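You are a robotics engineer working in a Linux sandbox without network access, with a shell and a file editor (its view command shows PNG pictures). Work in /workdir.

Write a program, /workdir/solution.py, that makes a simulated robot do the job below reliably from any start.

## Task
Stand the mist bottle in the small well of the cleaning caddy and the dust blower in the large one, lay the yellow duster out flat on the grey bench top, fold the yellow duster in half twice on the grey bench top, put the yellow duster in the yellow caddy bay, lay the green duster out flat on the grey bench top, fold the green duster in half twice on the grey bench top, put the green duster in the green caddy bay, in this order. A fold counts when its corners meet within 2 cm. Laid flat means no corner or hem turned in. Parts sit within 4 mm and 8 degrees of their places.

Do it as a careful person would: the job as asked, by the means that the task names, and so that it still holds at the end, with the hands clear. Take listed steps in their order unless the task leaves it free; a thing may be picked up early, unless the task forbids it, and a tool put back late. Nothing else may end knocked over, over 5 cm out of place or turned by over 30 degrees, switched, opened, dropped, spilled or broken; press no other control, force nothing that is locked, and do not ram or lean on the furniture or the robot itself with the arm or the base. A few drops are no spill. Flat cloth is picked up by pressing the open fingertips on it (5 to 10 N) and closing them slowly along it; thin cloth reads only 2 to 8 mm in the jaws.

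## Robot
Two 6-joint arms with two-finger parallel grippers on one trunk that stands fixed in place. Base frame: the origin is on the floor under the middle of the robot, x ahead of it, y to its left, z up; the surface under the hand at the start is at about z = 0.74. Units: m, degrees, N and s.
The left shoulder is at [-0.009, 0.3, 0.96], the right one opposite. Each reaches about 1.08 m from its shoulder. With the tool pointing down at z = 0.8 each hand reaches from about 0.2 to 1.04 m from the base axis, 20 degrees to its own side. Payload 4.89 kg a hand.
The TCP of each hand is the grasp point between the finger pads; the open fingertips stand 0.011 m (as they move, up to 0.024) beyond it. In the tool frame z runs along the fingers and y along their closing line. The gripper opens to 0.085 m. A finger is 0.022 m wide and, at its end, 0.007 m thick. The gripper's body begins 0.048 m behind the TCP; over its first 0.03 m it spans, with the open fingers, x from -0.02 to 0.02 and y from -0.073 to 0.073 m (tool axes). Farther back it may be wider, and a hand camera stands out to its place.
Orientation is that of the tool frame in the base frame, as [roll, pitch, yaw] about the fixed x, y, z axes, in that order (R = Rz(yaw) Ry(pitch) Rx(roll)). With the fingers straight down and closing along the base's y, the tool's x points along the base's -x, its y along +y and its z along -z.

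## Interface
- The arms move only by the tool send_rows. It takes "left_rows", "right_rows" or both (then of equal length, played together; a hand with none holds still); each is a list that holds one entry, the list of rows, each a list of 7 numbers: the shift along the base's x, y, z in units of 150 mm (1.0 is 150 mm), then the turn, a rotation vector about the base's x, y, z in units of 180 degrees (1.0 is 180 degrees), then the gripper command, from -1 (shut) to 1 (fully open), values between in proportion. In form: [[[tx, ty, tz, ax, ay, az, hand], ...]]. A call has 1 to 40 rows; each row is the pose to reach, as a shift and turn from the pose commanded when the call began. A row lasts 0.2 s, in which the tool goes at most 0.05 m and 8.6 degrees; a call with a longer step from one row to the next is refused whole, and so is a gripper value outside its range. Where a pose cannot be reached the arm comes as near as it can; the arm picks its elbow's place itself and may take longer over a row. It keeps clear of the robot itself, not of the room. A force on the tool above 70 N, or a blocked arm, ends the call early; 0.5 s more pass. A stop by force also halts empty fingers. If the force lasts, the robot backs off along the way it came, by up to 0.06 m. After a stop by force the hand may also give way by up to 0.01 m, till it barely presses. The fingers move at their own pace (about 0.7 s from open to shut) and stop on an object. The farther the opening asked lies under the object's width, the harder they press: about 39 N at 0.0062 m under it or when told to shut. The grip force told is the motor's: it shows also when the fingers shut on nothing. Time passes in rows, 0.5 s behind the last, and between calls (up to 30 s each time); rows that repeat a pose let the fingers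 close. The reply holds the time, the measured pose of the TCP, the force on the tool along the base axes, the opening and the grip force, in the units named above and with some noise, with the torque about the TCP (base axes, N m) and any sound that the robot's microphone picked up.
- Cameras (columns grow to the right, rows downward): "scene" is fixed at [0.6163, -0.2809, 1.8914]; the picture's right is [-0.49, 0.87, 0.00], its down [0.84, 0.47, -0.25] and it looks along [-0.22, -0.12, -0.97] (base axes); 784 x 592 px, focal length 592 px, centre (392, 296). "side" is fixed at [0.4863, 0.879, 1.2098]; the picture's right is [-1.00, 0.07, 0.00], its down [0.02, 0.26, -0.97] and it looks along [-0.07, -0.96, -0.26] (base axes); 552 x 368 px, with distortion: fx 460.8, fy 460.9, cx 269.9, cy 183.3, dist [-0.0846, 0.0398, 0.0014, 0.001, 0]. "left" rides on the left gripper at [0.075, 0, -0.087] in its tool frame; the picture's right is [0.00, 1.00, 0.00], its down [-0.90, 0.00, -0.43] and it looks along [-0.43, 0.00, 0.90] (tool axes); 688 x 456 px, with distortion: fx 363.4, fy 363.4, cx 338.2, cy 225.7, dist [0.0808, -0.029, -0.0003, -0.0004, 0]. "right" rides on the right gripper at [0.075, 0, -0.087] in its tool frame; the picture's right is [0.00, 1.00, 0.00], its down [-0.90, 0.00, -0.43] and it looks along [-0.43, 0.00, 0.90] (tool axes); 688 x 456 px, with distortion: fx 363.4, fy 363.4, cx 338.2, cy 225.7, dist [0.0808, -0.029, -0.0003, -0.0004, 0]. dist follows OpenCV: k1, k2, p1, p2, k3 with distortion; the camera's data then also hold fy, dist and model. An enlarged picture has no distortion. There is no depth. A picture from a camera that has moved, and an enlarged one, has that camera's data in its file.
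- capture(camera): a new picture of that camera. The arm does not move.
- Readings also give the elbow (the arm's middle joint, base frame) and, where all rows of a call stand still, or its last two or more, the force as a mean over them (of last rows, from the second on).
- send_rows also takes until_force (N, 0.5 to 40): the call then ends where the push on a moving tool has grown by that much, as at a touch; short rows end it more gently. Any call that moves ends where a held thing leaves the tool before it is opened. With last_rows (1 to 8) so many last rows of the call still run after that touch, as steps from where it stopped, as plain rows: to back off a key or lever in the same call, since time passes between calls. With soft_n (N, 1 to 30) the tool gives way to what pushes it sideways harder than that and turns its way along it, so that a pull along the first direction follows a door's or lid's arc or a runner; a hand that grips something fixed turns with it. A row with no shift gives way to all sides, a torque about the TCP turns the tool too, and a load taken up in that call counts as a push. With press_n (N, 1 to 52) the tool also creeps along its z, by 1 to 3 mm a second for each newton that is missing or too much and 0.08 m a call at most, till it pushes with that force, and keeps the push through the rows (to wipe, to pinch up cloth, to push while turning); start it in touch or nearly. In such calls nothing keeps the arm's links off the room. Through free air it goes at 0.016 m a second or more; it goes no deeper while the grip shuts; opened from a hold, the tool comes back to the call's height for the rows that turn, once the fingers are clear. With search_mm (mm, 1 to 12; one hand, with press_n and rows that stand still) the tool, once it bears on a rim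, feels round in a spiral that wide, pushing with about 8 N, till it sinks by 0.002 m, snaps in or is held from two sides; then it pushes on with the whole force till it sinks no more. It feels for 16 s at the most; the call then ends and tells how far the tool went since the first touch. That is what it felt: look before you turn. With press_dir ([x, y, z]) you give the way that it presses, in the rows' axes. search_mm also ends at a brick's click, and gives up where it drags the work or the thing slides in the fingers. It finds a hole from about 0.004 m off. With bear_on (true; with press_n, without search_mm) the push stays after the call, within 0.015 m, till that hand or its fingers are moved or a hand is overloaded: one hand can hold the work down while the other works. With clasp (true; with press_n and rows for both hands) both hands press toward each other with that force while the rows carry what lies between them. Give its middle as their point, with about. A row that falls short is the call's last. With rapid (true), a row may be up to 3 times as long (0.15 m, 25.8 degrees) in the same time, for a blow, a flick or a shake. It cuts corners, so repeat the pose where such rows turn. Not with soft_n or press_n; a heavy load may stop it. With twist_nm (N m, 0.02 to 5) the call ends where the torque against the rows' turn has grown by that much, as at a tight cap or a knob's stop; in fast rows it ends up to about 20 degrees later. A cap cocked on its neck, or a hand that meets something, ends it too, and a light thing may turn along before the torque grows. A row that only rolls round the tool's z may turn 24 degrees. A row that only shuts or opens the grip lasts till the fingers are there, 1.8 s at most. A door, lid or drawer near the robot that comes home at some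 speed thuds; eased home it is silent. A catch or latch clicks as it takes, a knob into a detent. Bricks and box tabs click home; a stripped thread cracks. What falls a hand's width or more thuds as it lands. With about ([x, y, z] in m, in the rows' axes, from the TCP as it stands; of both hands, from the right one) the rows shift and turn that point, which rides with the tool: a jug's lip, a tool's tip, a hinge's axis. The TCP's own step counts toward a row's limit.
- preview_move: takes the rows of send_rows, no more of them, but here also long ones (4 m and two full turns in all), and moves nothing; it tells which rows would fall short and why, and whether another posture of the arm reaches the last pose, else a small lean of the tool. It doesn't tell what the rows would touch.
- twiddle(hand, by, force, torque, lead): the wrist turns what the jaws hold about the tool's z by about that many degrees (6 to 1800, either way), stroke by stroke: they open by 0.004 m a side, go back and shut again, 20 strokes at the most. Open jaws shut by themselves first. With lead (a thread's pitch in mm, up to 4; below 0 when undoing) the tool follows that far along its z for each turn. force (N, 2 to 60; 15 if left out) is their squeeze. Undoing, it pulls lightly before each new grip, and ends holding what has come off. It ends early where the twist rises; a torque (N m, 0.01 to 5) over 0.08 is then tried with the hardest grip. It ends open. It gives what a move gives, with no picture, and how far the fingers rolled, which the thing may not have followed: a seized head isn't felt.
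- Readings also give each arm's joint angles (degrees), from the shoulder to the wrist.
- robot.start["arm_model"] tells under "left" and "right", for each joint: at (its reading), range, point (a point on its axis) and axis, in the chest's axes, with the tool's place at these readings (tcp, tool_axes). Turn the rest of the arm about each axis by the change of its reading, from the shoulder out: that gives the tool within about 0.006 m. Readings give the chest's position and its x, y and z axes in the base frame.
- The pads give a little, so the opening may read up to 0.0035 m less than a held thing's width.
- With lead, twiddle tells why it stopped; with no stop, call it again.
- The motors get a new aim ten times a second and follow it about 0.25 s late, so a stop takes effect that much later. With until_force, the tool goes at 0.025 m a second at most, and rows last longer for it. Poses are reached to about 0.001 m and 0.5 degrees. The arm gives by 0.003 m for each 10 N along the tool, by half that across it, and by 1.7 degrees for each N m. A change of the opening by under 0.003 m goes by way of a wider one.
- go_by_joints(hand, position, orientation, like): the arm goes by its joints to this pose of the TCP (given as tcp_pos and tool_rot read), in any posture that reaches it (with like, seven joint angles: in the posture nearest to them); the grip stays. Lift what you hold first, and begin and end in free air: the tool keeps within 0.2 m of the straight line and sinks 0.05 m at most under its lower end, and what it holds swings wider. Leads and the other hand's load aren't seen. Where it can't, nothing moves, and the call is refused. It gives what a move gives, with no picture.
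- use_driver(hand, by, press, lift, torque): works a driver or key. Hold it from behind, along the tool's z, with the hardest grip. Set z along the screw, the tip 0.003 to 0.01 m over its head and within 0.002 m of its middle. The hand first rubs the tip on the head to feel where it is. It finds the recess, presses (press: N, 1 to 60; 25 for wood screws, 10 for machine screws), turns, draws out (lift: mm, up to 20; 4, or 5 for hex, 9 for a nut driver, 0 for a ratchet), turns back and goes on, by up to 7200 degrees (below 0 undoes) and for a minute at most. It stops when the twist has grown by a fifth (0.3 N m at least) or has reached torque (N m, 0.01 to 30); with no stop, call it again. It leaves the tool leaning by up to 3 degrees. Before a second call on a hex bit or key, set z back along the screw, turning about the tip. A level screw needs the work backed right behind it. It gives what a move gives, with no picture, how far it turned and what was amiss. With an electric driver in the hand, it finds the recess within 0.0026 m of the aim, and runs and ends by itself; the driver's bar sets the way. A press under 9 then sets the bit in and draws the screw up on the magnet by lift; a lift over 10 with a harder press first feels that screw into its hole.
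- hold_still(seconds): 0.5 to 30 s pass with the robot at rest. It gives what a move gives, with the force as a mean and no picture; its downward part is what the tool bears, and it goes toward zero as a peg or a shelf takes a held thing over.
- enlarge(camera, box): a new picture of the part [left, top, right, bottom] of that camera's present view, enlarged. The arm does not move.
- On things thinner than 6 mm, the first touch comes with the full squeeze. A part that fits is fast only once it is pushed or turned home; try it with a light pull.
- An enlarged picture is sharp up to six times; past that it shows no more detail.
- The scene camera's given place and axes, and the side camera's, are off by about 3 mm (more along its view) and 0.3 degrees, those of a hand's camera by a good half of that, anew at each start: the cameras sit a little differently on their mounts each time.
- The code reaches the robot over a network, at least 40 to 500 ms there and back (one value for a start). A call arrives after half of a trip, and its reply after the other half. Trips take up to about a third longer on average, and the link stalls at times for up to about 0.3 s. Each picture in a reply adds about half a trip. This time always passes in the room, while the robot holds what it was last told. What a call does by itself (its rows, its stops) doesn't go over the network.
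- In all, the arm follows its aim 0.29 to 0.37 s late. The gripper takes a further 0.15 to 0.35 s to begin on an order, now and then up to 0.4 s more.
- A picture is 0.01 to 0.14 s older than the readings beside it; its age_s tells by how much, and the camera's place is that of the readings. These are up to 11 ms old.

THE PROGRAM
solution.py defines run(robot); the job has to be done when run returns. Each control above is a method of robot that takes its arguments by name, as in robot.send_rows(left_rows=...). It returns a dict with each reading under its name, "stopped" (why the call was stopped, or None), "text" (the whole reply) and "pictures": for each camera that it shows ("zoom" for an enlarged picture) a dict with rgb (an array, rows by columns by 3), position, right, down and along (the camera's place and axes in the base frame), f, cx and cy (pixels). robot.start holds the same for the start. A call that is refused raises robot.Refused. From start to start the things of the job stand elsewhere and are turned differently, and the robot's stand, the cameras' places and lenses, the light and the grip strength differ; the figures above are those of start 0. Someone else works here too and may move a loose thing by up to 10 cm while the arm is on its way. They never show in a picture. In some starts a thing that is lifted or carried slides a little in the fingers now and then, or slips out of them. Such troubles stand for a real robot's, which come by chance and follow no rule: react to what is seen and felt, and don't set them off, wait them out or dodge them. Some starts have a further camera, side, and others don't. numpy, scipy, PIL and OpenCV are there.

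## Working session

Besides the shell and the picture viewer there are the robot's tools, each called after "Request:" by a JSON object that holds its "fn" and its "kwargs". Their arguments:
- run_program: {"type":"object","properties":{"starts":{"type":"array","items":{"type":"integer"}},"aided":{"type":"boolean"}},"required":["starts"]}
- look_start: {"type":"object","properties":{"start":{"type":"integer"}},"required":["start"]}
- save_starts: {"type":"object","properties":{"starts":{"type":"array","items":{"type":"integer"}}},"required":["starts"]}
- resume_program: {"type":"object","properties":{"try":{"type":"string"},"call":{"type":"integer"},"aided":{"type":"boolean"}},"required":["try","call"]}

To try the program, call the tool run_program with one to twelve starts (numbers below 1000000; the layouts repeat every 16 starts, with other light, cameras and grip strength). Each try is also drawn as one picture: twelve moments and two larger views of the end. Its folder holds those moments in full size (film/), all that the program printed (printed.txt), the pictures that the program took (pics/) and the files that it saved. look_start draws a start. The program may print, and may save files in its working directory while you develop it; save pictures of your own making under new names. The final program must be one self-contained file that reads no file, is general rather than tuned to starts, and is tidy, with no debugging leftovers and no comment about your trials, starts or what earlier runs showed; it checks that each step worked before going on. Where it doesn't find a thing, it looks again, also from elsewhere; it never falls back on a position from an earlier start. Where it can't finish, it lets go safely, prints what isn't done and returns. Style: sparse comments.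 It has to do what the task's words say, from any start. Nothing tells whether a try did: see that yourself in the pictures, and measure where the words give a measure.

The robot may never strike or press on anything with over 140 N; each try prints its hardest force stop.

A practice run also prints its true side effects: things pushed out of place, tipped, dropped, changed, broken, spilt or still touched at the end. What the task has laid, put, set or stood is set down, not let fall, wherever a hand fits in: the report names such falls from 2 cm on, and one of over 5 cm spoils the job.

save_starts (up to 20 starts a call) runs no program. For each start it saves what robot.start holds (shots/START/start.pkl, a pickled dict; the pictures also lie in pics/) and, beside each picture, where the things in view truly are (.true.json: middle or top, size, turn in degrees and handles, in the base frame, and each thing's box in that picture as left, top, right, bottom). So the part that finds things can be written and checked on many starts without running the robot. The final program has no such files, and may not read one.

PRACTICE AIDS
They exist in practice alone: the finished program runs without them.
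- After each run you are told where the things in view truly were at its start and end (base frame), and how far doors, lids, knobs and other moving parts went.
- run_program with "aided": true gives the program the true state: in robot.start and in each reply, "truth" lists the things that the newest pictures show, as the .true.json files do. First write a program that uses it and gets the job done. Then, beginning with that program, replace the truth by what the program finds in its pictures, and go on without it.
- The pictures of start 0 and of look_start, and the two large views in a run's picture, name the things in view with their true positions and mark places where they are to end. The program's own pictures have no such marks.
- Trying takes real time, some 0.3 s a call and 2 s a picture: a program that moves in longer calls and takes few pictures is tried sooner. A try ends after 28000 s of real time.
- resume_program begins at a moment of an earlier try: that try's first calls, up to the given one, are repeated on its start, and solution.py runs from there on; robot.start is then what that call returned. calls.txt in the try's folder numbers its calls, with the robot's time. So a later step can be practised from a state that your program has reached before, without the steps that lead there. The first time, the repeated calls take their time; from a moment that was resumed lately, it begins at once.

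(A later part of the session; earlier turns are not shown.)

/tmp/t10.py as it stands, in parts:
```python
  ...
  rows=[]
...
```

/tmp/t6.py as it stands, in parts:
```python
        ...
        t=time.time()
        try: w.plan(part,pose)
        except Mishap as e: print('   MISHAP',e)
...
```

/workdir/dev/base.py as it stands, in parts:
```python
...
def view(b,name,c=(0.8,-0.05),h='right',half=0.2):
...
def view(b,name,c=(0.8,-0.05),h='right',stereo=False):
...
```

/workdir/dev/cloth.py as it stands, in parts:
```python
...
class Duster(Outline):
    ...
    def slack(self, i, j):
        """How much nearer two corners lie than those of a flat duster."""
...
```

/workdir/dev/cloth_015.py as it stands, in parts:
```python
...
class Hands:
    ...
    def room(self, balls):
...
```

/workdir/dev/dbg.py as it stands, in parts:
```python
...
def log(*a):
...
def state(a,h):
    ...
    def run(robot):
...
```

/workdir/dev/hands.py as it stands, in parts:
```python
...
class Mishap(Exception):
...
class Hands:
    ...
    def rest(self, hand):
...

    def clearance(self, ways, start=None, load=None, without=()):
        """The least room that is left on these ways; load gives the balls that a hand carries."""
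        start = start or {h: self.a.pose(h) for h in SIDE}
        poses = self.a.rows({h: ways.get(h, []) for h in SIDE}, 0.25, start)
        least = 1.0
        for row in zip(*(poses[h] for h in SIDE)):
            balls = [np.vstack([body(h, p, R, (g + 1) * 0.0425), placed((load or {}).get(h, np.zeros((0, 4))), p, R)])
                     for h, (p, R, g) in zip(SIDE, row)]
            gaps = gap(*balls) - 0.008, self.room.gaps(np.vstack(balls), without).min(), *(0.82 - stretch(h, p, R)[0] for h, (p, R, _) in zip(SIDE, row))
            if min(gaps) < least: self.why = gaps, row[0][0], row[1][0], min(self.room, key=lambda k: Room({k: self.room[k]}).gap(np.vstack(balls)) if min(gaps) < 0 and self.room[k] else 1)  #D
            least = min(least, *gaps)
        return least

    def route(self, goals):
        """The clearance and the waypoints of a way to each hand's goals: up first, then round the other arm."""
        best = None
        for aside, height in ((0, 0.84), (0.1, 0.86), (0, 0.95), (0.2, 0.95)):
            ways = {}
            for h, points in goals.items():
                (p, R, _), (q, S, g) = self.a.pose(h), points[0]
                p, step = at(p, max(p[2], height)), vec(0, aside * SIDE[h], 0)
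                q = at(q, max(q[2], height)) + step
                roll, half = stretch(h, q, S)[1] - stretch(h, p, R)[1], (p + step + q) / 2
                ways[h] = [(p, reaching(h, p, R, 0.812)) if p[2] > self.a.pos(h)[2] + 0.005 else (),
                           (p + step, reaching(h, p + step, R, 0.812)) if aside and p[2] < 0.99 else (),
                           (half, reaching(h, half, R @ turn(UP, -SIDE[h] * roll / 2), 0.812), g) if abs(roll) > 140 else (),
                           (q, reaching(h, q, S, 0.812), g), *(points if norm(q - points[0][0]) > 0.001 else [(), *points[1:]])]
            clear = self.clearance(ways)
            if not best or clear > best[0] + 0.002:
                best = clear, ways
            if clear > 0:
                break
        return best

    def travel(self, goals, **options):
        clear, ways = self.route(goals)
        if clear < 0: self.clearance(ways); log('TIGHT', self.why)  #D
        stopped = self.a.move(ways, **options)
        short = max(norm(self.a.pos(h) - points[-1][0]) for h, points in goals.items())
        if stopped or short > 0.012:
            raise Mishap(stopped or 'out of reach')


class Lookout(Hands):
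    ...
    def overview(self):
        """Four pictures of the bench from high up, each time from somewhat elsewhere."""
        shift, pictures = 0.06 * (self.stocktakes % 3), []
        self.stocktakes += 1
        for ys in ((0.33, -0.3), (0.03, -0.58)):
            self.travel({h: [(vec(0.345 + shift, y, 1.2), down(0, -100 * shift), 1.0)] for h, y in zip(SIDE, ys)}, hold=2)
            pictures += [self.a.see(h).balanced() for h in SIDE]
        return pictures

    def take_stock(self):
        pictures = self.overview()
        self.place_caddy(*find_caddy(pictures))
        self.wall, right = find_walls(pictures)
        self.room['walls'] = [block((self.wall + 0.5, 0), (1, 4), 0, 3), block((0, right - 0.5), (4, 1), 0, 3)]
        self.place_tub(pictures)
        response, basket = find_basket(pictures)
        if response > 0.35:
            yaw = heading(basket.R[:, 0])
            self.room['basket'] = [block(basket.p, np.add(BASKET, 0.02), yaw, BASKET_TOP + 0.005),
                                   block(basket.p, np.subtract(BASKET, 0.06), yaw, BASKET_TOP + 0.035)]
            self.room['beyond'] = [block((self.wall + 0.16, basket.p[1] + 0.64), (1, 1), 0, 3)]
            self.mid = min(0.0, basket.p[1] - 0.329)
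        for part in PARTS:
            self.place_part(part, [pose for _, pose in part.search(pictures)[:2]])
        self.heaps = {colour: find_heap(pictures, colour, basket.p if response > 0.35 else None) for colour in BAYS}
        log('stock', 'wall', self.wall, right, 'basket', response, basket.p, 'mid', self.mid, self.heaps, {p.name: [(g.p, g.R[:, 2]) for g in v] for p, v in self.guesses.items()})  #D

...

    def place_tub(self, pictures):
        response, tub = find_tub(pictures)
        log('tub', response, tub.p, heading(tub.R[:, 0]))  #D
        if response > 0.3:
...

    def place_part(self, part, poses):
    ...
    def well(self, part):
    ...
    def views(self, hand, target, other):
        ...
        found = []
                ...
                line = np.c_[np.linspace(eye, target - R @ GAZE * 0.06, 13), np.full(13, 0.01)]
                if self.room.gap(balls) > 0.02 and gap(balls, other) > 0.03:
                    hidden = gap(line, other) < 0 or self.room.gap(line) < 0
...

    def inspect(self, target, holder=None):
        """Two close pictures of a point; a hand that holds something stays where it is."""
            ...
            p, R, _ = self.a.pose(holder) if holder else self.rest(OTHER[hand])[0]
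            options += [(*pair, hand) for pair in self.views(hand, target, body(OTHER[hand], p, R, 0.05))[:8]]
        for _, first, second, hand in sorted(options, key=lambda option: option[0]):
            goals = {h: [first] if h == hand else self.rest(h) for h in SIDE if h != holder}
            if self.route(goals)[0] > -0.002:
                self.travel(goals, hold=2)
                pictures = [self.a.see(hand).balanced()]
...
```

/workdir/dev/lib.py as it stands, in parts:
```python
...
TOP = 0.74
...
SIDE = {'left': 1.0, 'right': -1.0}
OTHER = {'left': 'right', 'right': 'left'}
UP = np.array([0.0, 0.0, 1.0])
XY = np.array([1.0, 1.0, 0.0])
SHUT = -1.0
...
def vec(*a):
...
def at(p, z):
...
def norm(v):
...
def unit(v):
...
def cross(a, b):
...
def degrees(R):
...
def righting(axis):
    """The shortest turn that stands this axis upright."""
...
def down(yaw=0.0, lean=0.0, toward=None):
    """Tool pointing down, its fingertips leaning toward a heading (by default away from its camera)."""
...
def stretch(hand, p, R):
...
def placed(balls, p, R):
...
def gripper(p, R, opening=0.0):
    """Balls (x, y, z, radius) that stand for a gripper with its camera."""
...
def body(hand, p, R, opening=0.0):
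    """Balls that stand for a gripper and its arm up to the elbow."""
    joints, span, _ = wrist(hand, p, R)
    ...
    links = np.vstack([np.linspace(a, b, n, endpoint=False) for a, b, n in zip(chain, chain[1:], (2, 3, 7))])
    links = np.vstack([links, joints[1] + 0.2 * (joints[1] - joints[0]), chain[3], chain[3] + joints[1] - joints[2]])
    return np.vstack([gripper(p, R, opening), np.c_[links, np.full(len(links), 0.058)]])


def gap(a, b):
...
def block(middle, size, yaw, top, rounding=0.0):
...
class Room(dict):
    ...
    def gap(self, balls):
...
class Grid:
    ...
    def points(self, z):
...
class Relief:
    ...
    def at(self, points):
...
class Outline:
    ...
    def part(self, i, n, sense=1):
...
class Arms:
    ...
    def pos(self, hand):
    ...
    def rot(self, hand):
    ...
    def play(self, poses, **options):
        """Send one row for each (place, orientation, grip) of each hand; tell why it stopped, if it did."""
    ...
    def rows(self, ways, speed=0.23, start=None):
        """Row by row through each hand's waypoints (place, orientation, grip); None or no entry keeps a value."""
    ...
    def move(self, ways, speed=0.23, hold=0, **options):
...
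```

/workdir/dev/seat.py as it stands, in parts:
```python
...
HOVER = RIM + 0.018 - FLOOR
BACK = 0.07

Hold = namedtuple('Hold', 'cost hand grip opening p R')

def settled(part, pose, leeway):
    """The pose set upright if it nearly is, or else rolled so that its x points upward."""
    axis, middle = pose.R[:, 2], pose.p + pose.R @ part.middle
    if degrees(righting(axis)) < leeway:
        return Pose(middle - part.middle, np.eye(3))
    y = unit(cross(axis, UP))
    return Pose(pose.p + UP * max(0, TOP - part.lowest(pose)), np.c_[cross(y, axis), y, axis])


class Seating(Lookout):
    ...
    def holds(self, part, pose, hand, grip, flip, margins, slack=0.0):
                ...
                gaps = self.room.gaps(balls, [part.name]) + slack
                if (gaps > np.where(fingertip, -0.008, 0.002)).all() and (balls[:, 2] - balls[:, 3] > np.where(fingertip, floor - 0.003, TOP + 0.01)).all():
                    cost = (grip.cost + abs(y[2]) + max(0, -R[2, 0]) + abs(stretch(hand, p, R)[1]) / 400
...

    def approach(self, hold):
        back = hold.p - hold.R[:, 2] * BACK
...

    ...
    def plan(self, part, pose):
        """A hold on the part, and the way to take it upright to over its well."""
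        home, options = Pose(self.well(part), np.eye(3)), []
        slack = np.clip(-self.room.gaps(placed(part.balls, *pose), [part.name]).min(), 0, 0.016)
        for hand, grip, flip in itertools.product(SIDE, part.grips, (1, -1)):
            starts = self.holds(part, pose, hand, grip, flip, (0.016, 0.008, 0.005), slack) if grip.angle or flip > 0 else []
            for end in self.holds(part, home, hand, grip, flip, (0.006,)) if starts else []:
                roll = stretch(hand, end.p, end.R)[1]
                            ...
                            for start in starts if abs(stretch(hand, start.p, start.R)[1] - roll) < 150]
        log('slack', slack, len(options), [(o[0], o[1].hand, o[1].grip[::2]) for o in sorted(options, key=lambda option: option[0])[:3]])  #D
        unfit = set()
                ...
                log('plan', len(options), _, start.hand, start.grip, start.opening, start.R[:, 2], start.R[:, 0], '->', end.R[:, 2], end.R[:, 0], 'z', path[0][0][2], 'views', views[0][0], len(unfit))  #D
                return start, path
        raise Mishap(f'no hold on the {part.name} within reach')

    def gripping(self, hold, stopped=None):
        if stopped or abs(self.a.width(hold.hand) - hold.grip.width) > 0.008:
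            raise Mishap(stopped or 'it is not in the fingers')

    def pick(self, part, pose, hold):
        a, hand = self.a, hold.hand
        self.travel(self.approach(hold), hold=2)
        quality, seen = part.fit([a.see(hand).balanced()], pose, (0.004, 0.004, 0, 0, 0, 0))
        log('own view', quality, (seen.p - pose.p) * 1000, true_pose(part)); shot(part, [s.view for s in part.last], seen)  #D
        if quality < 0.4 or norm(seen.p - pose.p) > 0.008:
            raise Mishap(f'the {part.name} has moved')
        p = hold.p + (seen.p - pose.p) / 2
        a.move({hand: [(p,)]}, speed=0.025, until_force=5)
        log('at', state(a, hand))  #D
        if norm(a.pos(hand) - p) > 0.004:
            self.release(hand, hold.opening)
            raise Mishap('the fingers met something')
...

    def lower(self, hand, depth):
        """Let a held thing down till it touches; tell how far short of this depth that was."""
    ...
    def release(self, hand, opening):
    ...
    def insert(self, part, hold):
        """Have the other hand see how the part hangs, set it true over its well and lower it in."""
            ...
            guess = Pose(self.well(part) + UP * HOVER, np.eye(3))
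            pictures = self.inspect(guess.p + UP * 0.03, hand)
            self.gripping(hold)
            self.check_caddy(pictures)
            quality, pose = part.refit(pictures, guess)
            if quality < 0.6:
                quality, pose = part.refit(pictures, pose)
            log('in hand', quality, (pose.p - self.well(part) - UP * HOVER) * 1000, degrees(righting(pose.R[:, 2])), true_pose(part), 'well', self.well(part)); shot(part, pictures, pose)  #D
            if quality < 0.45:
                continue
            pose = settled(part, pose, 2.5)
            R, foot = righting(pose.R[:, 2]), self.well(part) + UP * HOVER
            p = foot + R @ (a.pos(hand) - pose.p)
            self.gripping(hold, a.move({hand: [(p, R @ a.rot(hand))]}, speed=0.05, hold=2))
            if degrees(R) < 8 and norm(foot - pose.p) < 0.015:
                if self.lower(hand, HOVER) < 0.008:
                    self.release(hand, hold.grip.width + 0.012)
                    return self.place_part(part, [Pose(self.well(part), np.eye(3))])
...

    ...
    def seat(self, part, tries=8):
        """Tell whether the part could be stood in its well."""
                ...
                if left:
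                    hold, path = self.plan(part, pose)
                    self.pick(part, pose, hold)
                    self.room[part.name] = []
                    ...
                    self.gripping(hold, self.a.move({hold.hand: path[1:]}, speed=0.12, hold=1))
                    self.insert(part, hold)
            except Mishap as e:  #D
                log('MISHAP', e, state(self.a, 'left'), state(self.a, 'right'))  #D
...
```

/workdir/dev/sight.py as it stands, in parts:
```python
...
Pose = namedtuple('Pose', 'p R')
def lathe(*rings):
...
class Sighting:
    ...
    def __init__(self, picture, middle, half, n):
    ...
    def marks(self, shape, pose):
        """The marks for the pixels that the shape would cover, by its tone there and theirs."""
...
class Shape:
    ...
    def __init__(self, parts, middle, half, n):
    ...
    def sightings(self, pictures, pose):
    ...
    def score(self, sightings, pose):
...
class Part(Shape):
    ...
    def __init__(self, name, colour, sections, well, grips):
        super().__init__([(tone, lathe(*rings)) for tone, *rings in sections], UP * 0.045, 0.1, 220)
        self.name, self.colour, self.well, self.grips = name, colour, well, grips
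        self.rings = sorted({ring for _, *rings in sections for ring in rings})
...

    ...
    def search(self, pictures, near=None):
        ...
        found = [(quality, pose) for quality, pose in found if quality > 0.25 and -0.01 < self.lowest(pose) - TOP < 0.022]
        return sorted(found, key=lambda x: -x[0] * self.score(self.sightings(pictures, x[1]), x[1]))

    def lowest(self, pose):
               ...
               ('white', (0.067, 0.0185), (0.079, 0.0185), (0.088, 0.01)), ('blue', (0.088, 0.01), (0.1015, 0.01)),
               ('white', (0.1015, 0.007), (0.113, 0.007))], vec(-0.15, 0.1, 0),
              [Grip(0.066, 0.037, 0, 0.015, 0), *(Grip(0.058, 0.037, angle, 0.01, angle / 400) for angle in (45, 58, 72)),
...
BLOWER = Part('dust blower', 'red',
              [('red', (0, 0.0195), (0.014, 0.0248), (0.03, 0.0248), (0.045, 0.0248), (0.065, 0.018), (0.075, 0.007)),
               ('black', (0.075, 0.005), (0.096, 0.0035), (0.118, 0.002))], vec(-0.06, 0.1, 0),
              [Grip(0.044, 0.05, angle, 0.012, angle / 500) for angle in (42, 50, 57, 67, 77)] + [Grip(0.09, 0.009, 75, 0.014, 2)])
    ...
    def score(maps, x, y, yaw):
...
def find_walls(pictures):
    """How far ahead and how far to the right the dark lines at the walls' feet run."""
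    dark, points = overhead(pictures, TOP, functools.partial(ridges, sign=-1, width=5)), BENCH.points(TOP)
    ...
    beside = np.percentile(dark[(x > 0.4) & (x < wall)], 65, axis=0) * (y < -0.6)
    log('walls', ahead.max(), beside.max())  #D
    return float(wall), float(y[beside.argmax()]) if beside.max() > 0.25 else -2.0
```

```bash
cd /workdir; python3 - <<'E'
def sub(f,pairs):
    s=open(f).read()
    for a,b in pairs:
        assert s.count(a)==1,(f,a,s.count(a))
        s=s.replace(a,b)
    open(f,'w').write(s)
sub('dev/lib.py',[("""    links = np.vstack([links, joints[1] + 0.2 * (joints[1] - joints[0]), chain[3], chain[3] + joints[1] - joints[2]])
""","""    aside = 1.45 * (joints[1] - joints[2])
    upper = np.linspace(chain[3] + aside, shoulder + aside, 4)[:3]
    links = np.vstack([links, joints[1] + 0.2 * (joints[1] - joints[0]), chain[3], chain[3] + aside / 2, upper])
"""),
('"""Balls that stand for a gripper and its arm up to the elbow."""','"""Balls that stand for a gripper and its arm."""')])
sub('dev/sight.py',[
("""        super().__init__([(tone, lathe(*rings)) for tone, *rings in sections], UP * 0.045, 0.1, 220)
""","""        painted = next(lathe(*rings) for tone, *rings in sections if tone == colour)
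        super().__init__([(tone, lathe(*rings)) for tone, *rings in sections], UP * painted[:, 2].mean(), 0.1, 220)
"""),
("""        return sorted(found, key=lambda x: -x[0] * self.score(self.sightings(pictures, x[1]), x[1]))
""","""        return sorted(found, key=lambda x: -x[0] * sum(s.marks(self, x[1]).sum() / s.view.f[0] ** 2 for s in self.sightings(pictures, x[1])))
"""),
("vec(-0.15, 0.1, 0)","vec(-0.15, 0.101, 0)"),
("""[('red', (0, 0.0195), (0.014, 0.0248), (0.03, 0.0248), (0.045, 0.0248), (0.065, 0.018), (0.075, 0.007)),
               ('black', (0.075, 0.005), (0.096, 0.0035), (0.118, 0.002))], vec(-0.06, 0.1, 0),""",
"""[('red', (0, 0.018), (0.005, 0.022), (0.015, 0.0245), (0.03, 0.0255), (0.048, 0.0237), (0.063, 0.0185), (0.075, 0.008)),
               ('black', (0.075, 0.0053), (0.096, 0.0034), (0.118, 0.0015))], vec(-0.06, 0.101, 0),"""),
("""    log('walls', ahead.max(), beside.max())  #D
    return float(wall), float(y[beside.argmax()]) if beside.max() > 0.25 else -2.0""",
"""    log('walls', ahead.max(), beside.max())  #D
    return ahead.max(), float(wall), float(y[beside.argmax()]) if beside.max() > 0.25 else -2.0"""),
('"""How far ahead and how far to the right the dark lines at the walls\' feet run."""','"""The response, and how far ahead and to the right the dark lines at the walls\' feet run."""'),
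])
sub('dev/hands.py',[
(open('dev/hands.py').read().split("    def clearance(")[1].split("    def route(")[0],
'''self, ways, start=None, load=None, without=()):
        """The least room that is left on these ways; load gives the balls that a hand carries."""
        def gaps(row):
            balls = [np.vstack([body(h, p, R, (g + 1) * 0.0425), placed((load or {}).get(h, np.zeros((0, 4))), p, R)])
                     for h, (p, R, g) in zip(SIDE, row)]
            return np.r_[gap(*balls) - 0.008, [0.82 - stretch(h, p, R)[0] for h, (p, R, _) in zip(SIDE, row)],
                         self.room.gaps(np.vstack(balls), without)]

        now = {h: self.a.pose(h) for h in SIDE}
        poses = self.a.rows({h: ways.get(h, []) for h in SIDE}, 0.25, start or now)
        tight = 0 if start else np.minimum(0, gaps(now.values()) - 0.003)
        self.why = lambda: min(((g.min(), int(g.argmin()), row[0][0], row[1][0]) for row in zip(*poses.values()) for g in [gaps(row) - tight]), key=lambda x: x[0])  #D
        return min(((gaps(row) - tight).min() for row in zip(*poses.values())), default=1.0)

'''),
("def route(self, goals):","def route(self, goals, start=None):"),
("""                (p, R, _), (q, S, g) = self.a.pose(h), points[0]
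                p, step = at(p, max(p[2], height)), vec(0, aside * SIDE[h], 0)
""","""                (here, R, _), (q, S, g) = start[h] if start else self.a.pose(h), points[0]
                p, step = at(here, max(here[2], height)), vec(0, aside * SIDE[h], 0)
"""),
("if p[2] > self.a.pos(h)[2] + 0.005 else ()","if p[2] > here[2] + 0.005 else ()"),
("            clear = self.clearance(ways)\n","            clear = self.clearance(ways, start)\n"),
("log('TIGHT', self.why)","log('TIGHT', self.why())"),
("""        shift, pictures = 0.06 * (self.stocktakes % 3), []
""","""        shift, pictures = (0, 0.07, -0.07)[self.stocktakes % 3], []
"""),
("[(vec(0.345 + shift, y, 1.2), down(0, -100 * shift), 1.0)]","[(vec(0.345 + abs(shift) / 3, y + shift, 1.2), down(), 1.0)]"),
("""        self.wall, right = find_walls(pictures)
        self.room['walls'] = [block((self.wall + 0.5, 0), (1, 4), 0, 3), block((0, right - 0.5), (4, 1), 0, 3)]
""","""        if not self.wall:
            self.place_walls(*find_walls(pictures))
"""),
("log('stock', 'wall', self.wall, right,","log('stock', 'wall', self.wall,"),
("""    def place_tub(""","""    def place_walls(self, response, ahead, right):
        if response < 0.3:
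            raise Mishap('the wall is out of sight')
        self.wall = ahead
        self.room['walls'] = [block((ahead + 0.5, 0), (1, 4), 0, 3), block((0, right - 0.5), (4, 1), 0, 3)]

    def place_tub("""),
("gap(balls, other) > 0.03:","gap(balls, other) > 0.035:"),
("""            if self.route(goals)[0] > -0.002:
""","""            there = {h: goals[h][0] if h in goals else self.a.pose(h) for h in SIDE}
            if self.route({hand: [second]}, there)[0] > 0 and self.route(goals)[0] > 0:
"""),
("body(OTHER[hand], p, R, 0.05))[:8]]","body(OTHER[hand], p, R, 0.05))[:16]]"),
])
sub('dev/seat.py',[
('''    """The pose set upright if it nearly is, or else rolled so that its x points upward."""
    axis, middle = pose.R[:, 2], pose.p + pose.R @ part.middle
    if degrees(righting(axis)) < leeway:
        return Pose(middle - part.middle, np.eye(3))
    y = unit(cross(axis, UP))
    return Pose(pose.p + UP * max(0, TOP - part.lowest(pose)), np.c_[cross(y, axis), y, axis])
''','''    """The pose set upright or level if it nearly is; unless it is upright, rolled so that its x points upward."""
    axis, middle = pose.R[:, 2], pose.p + pose.R @ part.middle
    if degrees(righting(axis)) < leeway:
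        return Pose(middle - part.middle, np.eye(3))
    axis = unit(axis * XY) if abs(axis[2]) < 0.06 else axis
    y = unit(cross(axis, UP))
    pose = Pose(middle - axis * part.middle[2], np.c_[cross(y, axis), y, axis])
    return Pose(pose.p + UP * max(0, TOP - part.lowest(pose)), pose.R)
'''),
("floor - 0.003, TOP + 0.01","floor - 0.005, TOP + 0.01"),
("""        slack = np.clip(-self.room.gaps(placed(part.balls, *pose), [part.name]).min(), 0, 0.016)
        for hand, grip, flip in itertools.product(SIDE, part.grips, (1, -1)):
            starts = self.holds(part, pose, hand, grip, flip, (0.016, 0.008, 0.005), slack) if grip.angle or flip > 0 else []
""","""        for hand, grip, flip in itertools.product(SIDE, part.grips, (1, -1)):
            starts = self.holds(part, pose, hand, grip, flip, MARGINS, self.slack(part, pose)) if grip.angle or flip > 0 else []
"""),
("log('slack', slack,","log('slack', self.slack(part, pose),"),
("BACK = 0.07\n","BACK = 0.07\nMARGINS = (0.016, 0.008, 0.005)\n"),
("""    def approach(self""","""    def slack(self, part, pose):
        \"\"\"How far the part itself lies within the room's margins.\"\"\"
        return np.clip(-1.3 * self.room.gaps(placed(part.balls, *pose), [part.name]).min(), 0, 0.018)

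    def approach(self"""),
("""        \"\"\"A hold on the part, and the way to take it upright to over its well.\"\"\"""","""        \"\"\"A hold on the part and the way to take it upright to over its well, or None.\"\"\""""),
("""                return start, path
        raise Mishap(f'no hold on the {part.name} within reach')
""","""                return start, path
        return None

    def shift(self, part, pose):
        \"\"\"A hold on the part, and the way to take it as it is to over the open bench.\"\"\"
        grips = [*part.grips, part.grips[0]._replace(height=part.middle[2], angle=90, depth=0.008, cost=0)]
        holds = [hold for hand, grip, flip in itertools.product(SIDE, grips, (1, -1))
                 for hold in self.holds(part, pose, hand, grip, flip, MARGINS, self.slack(part, pose))]
        place = vec(self.near + 0.1, self.mid + self.chance.uniform(-0.12, 0.02), 0)
        for hold in sorted(holds, key=lambda hold: hold.cost + 0.3 * self.chance.random())[:30]:
            p = hold.p + place - (pose.p + pose.R @ part.middle) * XY + UP * (TOP + HOVER - part.lowest(pose))
            path = [(hold.p + UP * 0.08, hold.R, SHUT), (at(p, hold.p[2] + 0.08),), (p,)]
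            load = {hold.hand: placed(placed(part.balls, pose.p - hold.p, pose.R), 0, hold.R.T)}
            start = {hold.hand: path[0], OTHER[hold.hand]: self.rest(OTHER[hold.hand])[0]}
            if self.route(self.approach(hold))[0] > 0 and self.clearance({hold.hand: path[1:]}, start, load, [part.name]) > 0.004:
                log('shift', hold.hand, hold.grip, hold.R[:, 2], p)  #D
                return hold, path
        raise Mishap(f'no hold on the {part.name} within reach')
"""),
("""        if norm(a.pos(hand) - p) > 0.004:""","""        if norm(a.pos(hand) - p) > 0.009:"""),
("""            pictures = self.inspect(guess.p + UP * 0.03, hand)
            self.gripping(hold)
""","""            try:
                pictures = self.inspect(guess.p + UP * 0.03, hand)
            except Mishap as e:  #D
                log('MISHAP view', e)  #D
            #F except Mishap:
                continue
            self.gripping(hold)
"""),
("pose = settled(part, pose, 2.5)","pose = settled(part, pose, 1.5)"),
("""            self.gripping(hold, a.move({hand: [(p, R @ a.rot(hand))]}, speed=0.05, hold=2))
            if degrees(R) < 8 and norm(foot - pose.p) < 0.015:
                if self.lower(hand, HOVER) < 0.008:
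""","""            if degrees(R) > 50 or self.room.gap(gripper(p, R @ a.rot(hand))) < 0:
                break
            self.gripping(hold, a.move({hand: [(p, R @ a.rot(hand))]}, speed=0.05, hold=2))
            if degrees(R) < 8 and norm(foot - pose.p) < 0.015:
                if self.lower(hand, HOVER) > 0.008:
                    a.play({hand: [a.pose(hand)] * 3}, press_n=6, search_mm=4, press_dir=[0, 0, -1])
                    log('searched', p - a.pos(hand), state(a, hand))  #D
                if p[2] - a.pos(hand)[2] > HOVER - 0.008:
"""),
("""                    hold, path = self.plan(part, pose)
""","""                    direct = self.plan(part, pose)
                    hold, path = direct or self.shift(part, pose)
"""),
("""                    self.insert(part, hold)
""","""                    if direct:
                        self.insert(part, hold)
                    else:
                        self.lower(hold.hand, HOVER + 0.01)
                        self.release(hold.hand, hold.grip.width + 0.016)
                        self.place_part(part, [Pose(pose.p + path[-1][0] - hold.p - UP * HOVER, pose.R)])
"""),
])
E
sed -i 's/try: w.plan(part,pose)/try: w.plan(part,pose) or w.shift(part,pose)/' /tmp/t6.py; python3 /tmp/t6.py 3 12 15 11 13 2>&1 | cut -c1-260; python3 /tmp/t10.py
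```

```text
3 heaps ['[0.008,-0.011]', '[-0.012,0.001]'] mid -0.049 near 0.034
   views ['0.3572', '0.3298'] 0.14
    slack 0.01521 50 ((5.024 right (0.102 75 0.8)) (5.028 right (0.102 75 0.8)) (5.139 right (0.102 75 0.8)))
    plan 50 5.024 right (0.102 0.02 75 0.016 0.8) 0.03 [0.238,0.629,-0.74] [-0.971,0.134,-0.198] -> [-0.837,0.483,-0.259] [-0.224,0.129,0.966] z 0.9021 views 0.5524 0
   t 0.9
   views ['0.7113', '0.3385'] 0.12
    slack 0 1160 ((0.4985 right (0.044 42 0.084)) (0.5246 right (0.044 42 0.084)) (0.5258 right (0.044 42 0.084)))
    plan 1160 0.4985 right (0.044 0.05 42 0.012 0.084) 0.082 [-0.646,-0.173,-0.743] [-0.718,-0.192,0.669] -> [-0.646,-0.173,-0.743] [-0.718,-0.192,0.669] z 0.8489 views 0.6017 0
   t 1.1
12 heaps ['[0.003,0.001]', '[0.004,-0.001]'] mid 0.0 near 0.033
   views ['0.3572', '0.3999'] 0.15
    slack 0.00216 323 ((4.615 right (0.102 75 0.8)) (4.682 right (0.102 75 0.8)) (4.734 right (0.102 75 0.8)))
    plan 323 4.844 left (0.102 0.02 75 0.016 0.8) 0.052 [-0.193,0.09,-0.977] [0.182,-0.975,-0.126] -> [-0.483,-0.837,-0.259] [-0.129,-0.224,0.966] z 0.9021 views 0.7331 1
   t 1.6
   views ['0.3581', '0.3091'] 0.21
    slack 0 1537 ((0.4986 left (0.044 42 0.084)) (0.5141 left (0.044 42 0.084)) (0.5399 left (0.044 42 0.084)))
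    plan 1537 0.4986 left (0.044 0.05 42 0.012 0.084) 0.082 [-0.669,0.,-0.743] [-0.743,0.,0.669] -> [-0.669,0.,-0.743] [-0.743,0.,0.669] z 0.8489 views 0.5596 0
   t 1.5
15 heaps ['[0.013,-0.019]', '[0.002,0.001]'] mid 0.0 near 0.033
   views ['0.2499', '0.274'] 0.17
    slack 0 2135 ((0.07318 right (0.066 0 0)) (0.08615 left (0.066 0 0)) (0.1323 right (0.066 0 0)))
    plan 2135 0.07318 right (0.066 0.037 0 0.015 0) 0.069 [0.,0.,-1.] [-0.966,-0.259,-0.] -> [0.,0.,-1.] [-0.966,-0.259,-0.] z 0.877 views 0.7778 0
   t 1.7
   views ['0.289', '0.3065'] 0.25
    slack 0 4 ((3.115 left (0.044 57 0.114)) (3.18 left (0.044 57 0.114)) (3.261 left (0.044 57 0.114)))
    shift right (0.03371 0.05 90 0.008 0) [-0.006,-0.144,-0.99] [0.781,-0.03,0.813]
   t 2.8
11 heaps ['[0.002,-0.006]', '[-0.008,0.008]'] mid 0.0 near 0.031
   views ['0.3226', '0.2543'] 0.23
    slack 0 1543 ((0.062 right (0.066 0 0)) (0.08092 left (0.066 0 0)) (0.1029 right (0.066 0 0)))
    plan 1543 0.062 right (0.066 0.037 0 0.015 0) 0.069 [0.,0.,-1.] [-0.707,-0.707,-0.] -> [0.,0.,-1.] [-0.707,-0.707,-0.] z 0.956 views 0.8993 0
   t 1.6
   views ['0.2566', '0.2508'] 0.21
    slack 0 1909 ((0.4899 right (0.044 42 0.084)) (0.5185 left (0.044 42 0.084)) (0.5424 right (0.044 42 0.084)))
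    plan 1909 0.5185 left (0.044 0.05 42 0.012 0.084) 0.082 [-0.646,0.173,-0.743] [-0.718,0.192,0.669] -> [-0.646,0.173,-0.743] [-0.718,0.192,0.669] z 0.8489 views 0.8994 1
   t 1.9
13 heaps ['[0.004,-0.005]', '[0.005,-0.007]'] mid -0.051 near 0.034
   views ['0.3511', '0.3355'] 0.21
    slack 0 2161 ((0.05098 right (0.066 0 0)) (0.1047 right (0.066 0 0)) (0.1117 left (0.066 0 0)))
    plan 2161 0.05098 right (0.066 0.037 0 0.015 0) 0.069 [0.,0.,-1.] [-0.866,-0.5,-0.] -> [0.,0.,-1.] [-0.866,-0.5,-0.] z 0.877 views 0.566 0
   t 1.3
   views ['0.447', '0.2965'] 0.11
    slack 0 1226 ((0.4898 right (0.044 42 0.084)) (0.5772 right (0.044 42 0.084)) (0.5944 right (0.044 42 0.084)))
    plan 1226 0.4898 right (0.044 0.05 42 0.012 0.084) 0.082 [-0.646,-0.173,-0.743] [-0.718,-0.192,0.669] -> [-0.646,-0.173,-0.743] [-0.718,-0.192,0.669] z 0.8489 views 0.6842 0
   t 1.3
023_start191 same 0.866 6874 [0.638,0.061,0.76] [-0.013,-0.993,0.115] 0.737
023_start191 flip 0.932 7998 [0.637,-0.003,0.767] [0.027,0.993,-0.115] 0.738
023_start191 flip2 0.934 8049 [0.637,-0.004,0.767] [0.025,0.993,-0.114] 0.738
023_start204 same 0.872 6651 [0.395,0.178,0.767] [0.884,0.463,-0.063] 0.739
023_start204 flip 0.962 8063 [0.452,0.208,0.763] [-0.872,-0.489,0.009] 0.738
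023_start204 flip2 0.959 8046 [0.452,0.208,0.764] [-0.873,-0.487,0.009] 0.738
```

```bash
cd /workdir; ls runs | sed 's/_start.*//' | uniq -c | tail -8; ls runs/020_start*/ | head -30; python3 dev/story.py 020 | cut -c1-700; python3 dev/story.py 021 | cut -c1-600
```

```text
      6 016
     12 017
     12 018
     12 019
     12 020
      8 021
      8 022
     12 023
runs/020_start144/:
L01.pkl
L01.png
L02.pkl
L02.png
L03.pkl
L03.png
L04.pkl
L04.png
L05.pkl
L05.png
L06.pkl
L06.png
L07.pkl
L07.png
L08.pkl
L08.png
L09.pkl
L09.png
L10.pkl
L10.png
L11.pkl
L11.png
L12.pkl
L12.png
L13.pkl
L13.png
L14.pkl
L14.png
L15.pkl
144 [551|1235|c243] STEPyellow [01:0.21] T [02:0.24] 16- [03:0.36] 15+ [04:0.64] 17- [05:0.74] 20- [06:0.85] cannot d d [07:0.90] d [08:0.89] d d [09:0.94] d cannot [10:0.90] d cannot [11:0.89] cannot cannot d cannot [12:0.89] 19- [13:0.95] d [14:0.90] d d [15:0.95] d [16:0.90] d d [17:0.93] d [18:0.89] d d [19:0.94] 20-
145 [162|407|c72] STEPyellow [01:0.20] T [02:0.37] 21- [03:0.47] 15+ [04:0.81] d d [05:0.95] d d [06:0.98] FOLD0 CRASH
146 [483|1200|c205] STEPyellow [01:0.20] T [02:0.22] 24+ TIGHT [03:0.65] 16- [04:0.77] 20- [05:0.96] d [06:0.98] FOLD0 tilt20 [07:0.47] v1:4.5 v6:3.0 [08:0.40] v3:4.2 v4:4.0 [09:0.42] v7:2.7 v2:8.5 [10:0.44] v0:10.3 v5:8.1 [11:0.43] [12:0.43] tilt25 C4.5 [13:0.26]
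147 [679|1656|c278] STEPyellow [01:0.20] T [02:0.18] M(the cloth is not in) [03:0.20] 6- [04:0.21] T [05:0.37] 23+ [06:0.35] 24- [07:0.29] T [08:0.49] 25+ [09:0.54] 19- [10:0.94] d d [11:0.92] d d [12:0.95] d [13:0.99] FOLD0 tilt20 [14:0.49] v0:3.2 v5:8.5 [15:0.45] v7:2.1 v3:84.8 [16:0.47] v1:4.1 M(4 far) [17:0.46] v6:3.2 M(2 far) [18:0.45] [19:0.45] tilt25 C10.6 [20:0.26]
148 [607|1530|c272] STEPyellow [01:0.21] T [02:0.37] 31- [03:0.33] 21+ [04:0.44] 28- [05:0.33] 19+ [06:0.39] T [07:0.35] 26- [08:0.67] 20+ [09:0.89] d d [10:0.97] FOLD0 tilt20 [11:0.47] v3:2.1 v1:3.9 [12:0.45] v7:1.9 v6:6.8 [13:0.45] v4:3.9 v0:1.9 [14:0.44] v5:2.3 v2:5.2 [15:0.47] [16:0.47] tilt25 C5.5 [17:0.25]
149 [560|1177|c268] STEPyellow [01:0.20] T [02:0.34] 13+ [03:0.54] 20- [04:0.86] d M(stopped in row 19 (lef) [05:0.91] d [06:0.89] d d [07:0.93] d [08:0.89] d d [09:0.93] d [10:0.89] 20+ [11:0.94] d [12:0.95] d [13:0.94] d [14:0.90] d M(stopped in row 19 (lef) [15:0.93] 20+ [16:0.93] d [17:0.93] d [18:0.90] d d [19:0.91] d d [20:0.94] d [21:0.90] d d [22:0.93] 20+
150 [479|1248|c197] STEPyellow [01:0.20] T [02:0.15] 16+ TIGHT [03:0.35] 20- [04:0.93] cannot d d [05:0.98] FOLD0 tilt20 [06:0.48] v7:2.9 v4:3.7 [07:0.45] v6:3.2 v3:82.3 [08:0.43] v2:3.0 v5:2.5 [09:0.45] v0:2.4 v1:3.5 [10:0.44] [11:0.44] tilt25 C10.7 [12:0.28]
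151 [478|1228|c215] STEPyellow [01:0.21] T [02:0.24] 5- [03:0.33] 24+ [04:0.57] 20- [05:0.92] d d [06:1.00] FOLD0 tilt20 [07:0.50] v7:9.6 v3:2.5 [08:0.48] v0:2.5 v1:6.3 [09:0.47] v5:1.8 v2:3.2 [10:0.49] v4:3.2 v6:2.9 [11:0.47] [12:0.47] tilt25 C2.6 [13:0.29]
152 [445|1265|c206] STEPyellow [01:0.20] T [02:0.23] 29+ [03:0.44] 17- TIGHT [04:0.46] 17- [05:0.47] T [06:0.31] 9+ [07:0.33] 13- [08:0.32] T [09:0.32] 15- [10:0.37] 22+ [11:0.47] 20- [12:0.89] d [13:0.86] d d [14:0.90] d [15:0.86] 18+
156 [729|1820|c291] STEPyellow [01:0.20] T [02:0.24] 27+ [03:0.30] 15- [04:0.80] d d [05:0.86] cannot d d [06:0.89] d d [07:0.89] d [08:0.92] 21+ M(the cloth is not in) T [09:0.36] 12+ [10:0.74] 19- [11:0.95] d d [12:1.00] FOLD0 tilt20 [13:0.51] v1:3.5 v4:4.5 [14:0.45] v5:2.2 v3:65.9 [15:0.45] v6:3.4 v2:3.6 [16:0.44] v7:1.8 v0:2.3 [17:0.46] [18:0.45] tilt25 C3.7 [19:0.25]
157 [481|1215|c190] STEPyellow [01:0.20] T [02:0.41] 18+ [03:0.74] 14- [04:0.73] 21- [05:0.98] FOLD0 tilt20 [06:0.49] v3:87.8 M(4 far) [07:0.47] v1:10.1 v6:8.5 [08:0.48] v0:2.9 v2:3.6 [09:0.47] v5:2.8 v7:2.9 [10:0.47] [11:0.47] tilt25 C3.6 [12:0.28]
158 [564|1397|c232] STEPyellow [01:0.20] T [02:0.17] 10- [03:0.21] 14+ [04:0.24] T [05:0.33] 25- [06:0.49] 20+ [07:0.94] d [08:0.99] FOLD0 tilt20 [09:0.49] v0:2.8 v1:3.7 [10:0.45] v3:2.9 v5:2.2 [11:0.46] v2:3.2 v6:7.0 [12:0.45] v7:3.0 v4:3.7 [13:0.43] [14:0.43] tilt25 C5.4 [15:0.26]
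160 [8|8|c5] 
161 [8|9|c5] 
162 [8|8|c5] 
163 [8|10|c5] 
164 [10|9|c5] 
165 [7|7|c5] 
166 [8|8|c5] 
167 [8|9|c5] 
```

```bash
cd /workdir; python3 dev/pick.py 020 6 260 144:12,13,19 149:10,11,22 146:6,7,13 148:10,11,17; cp /tmp/m.png /tmp/m1.png;  python3 dev/pick.py 020 8 200 146:13 147:20 148:17 150:12 151:13 156:19 157:12 158:15
```

```text
(no output)
```

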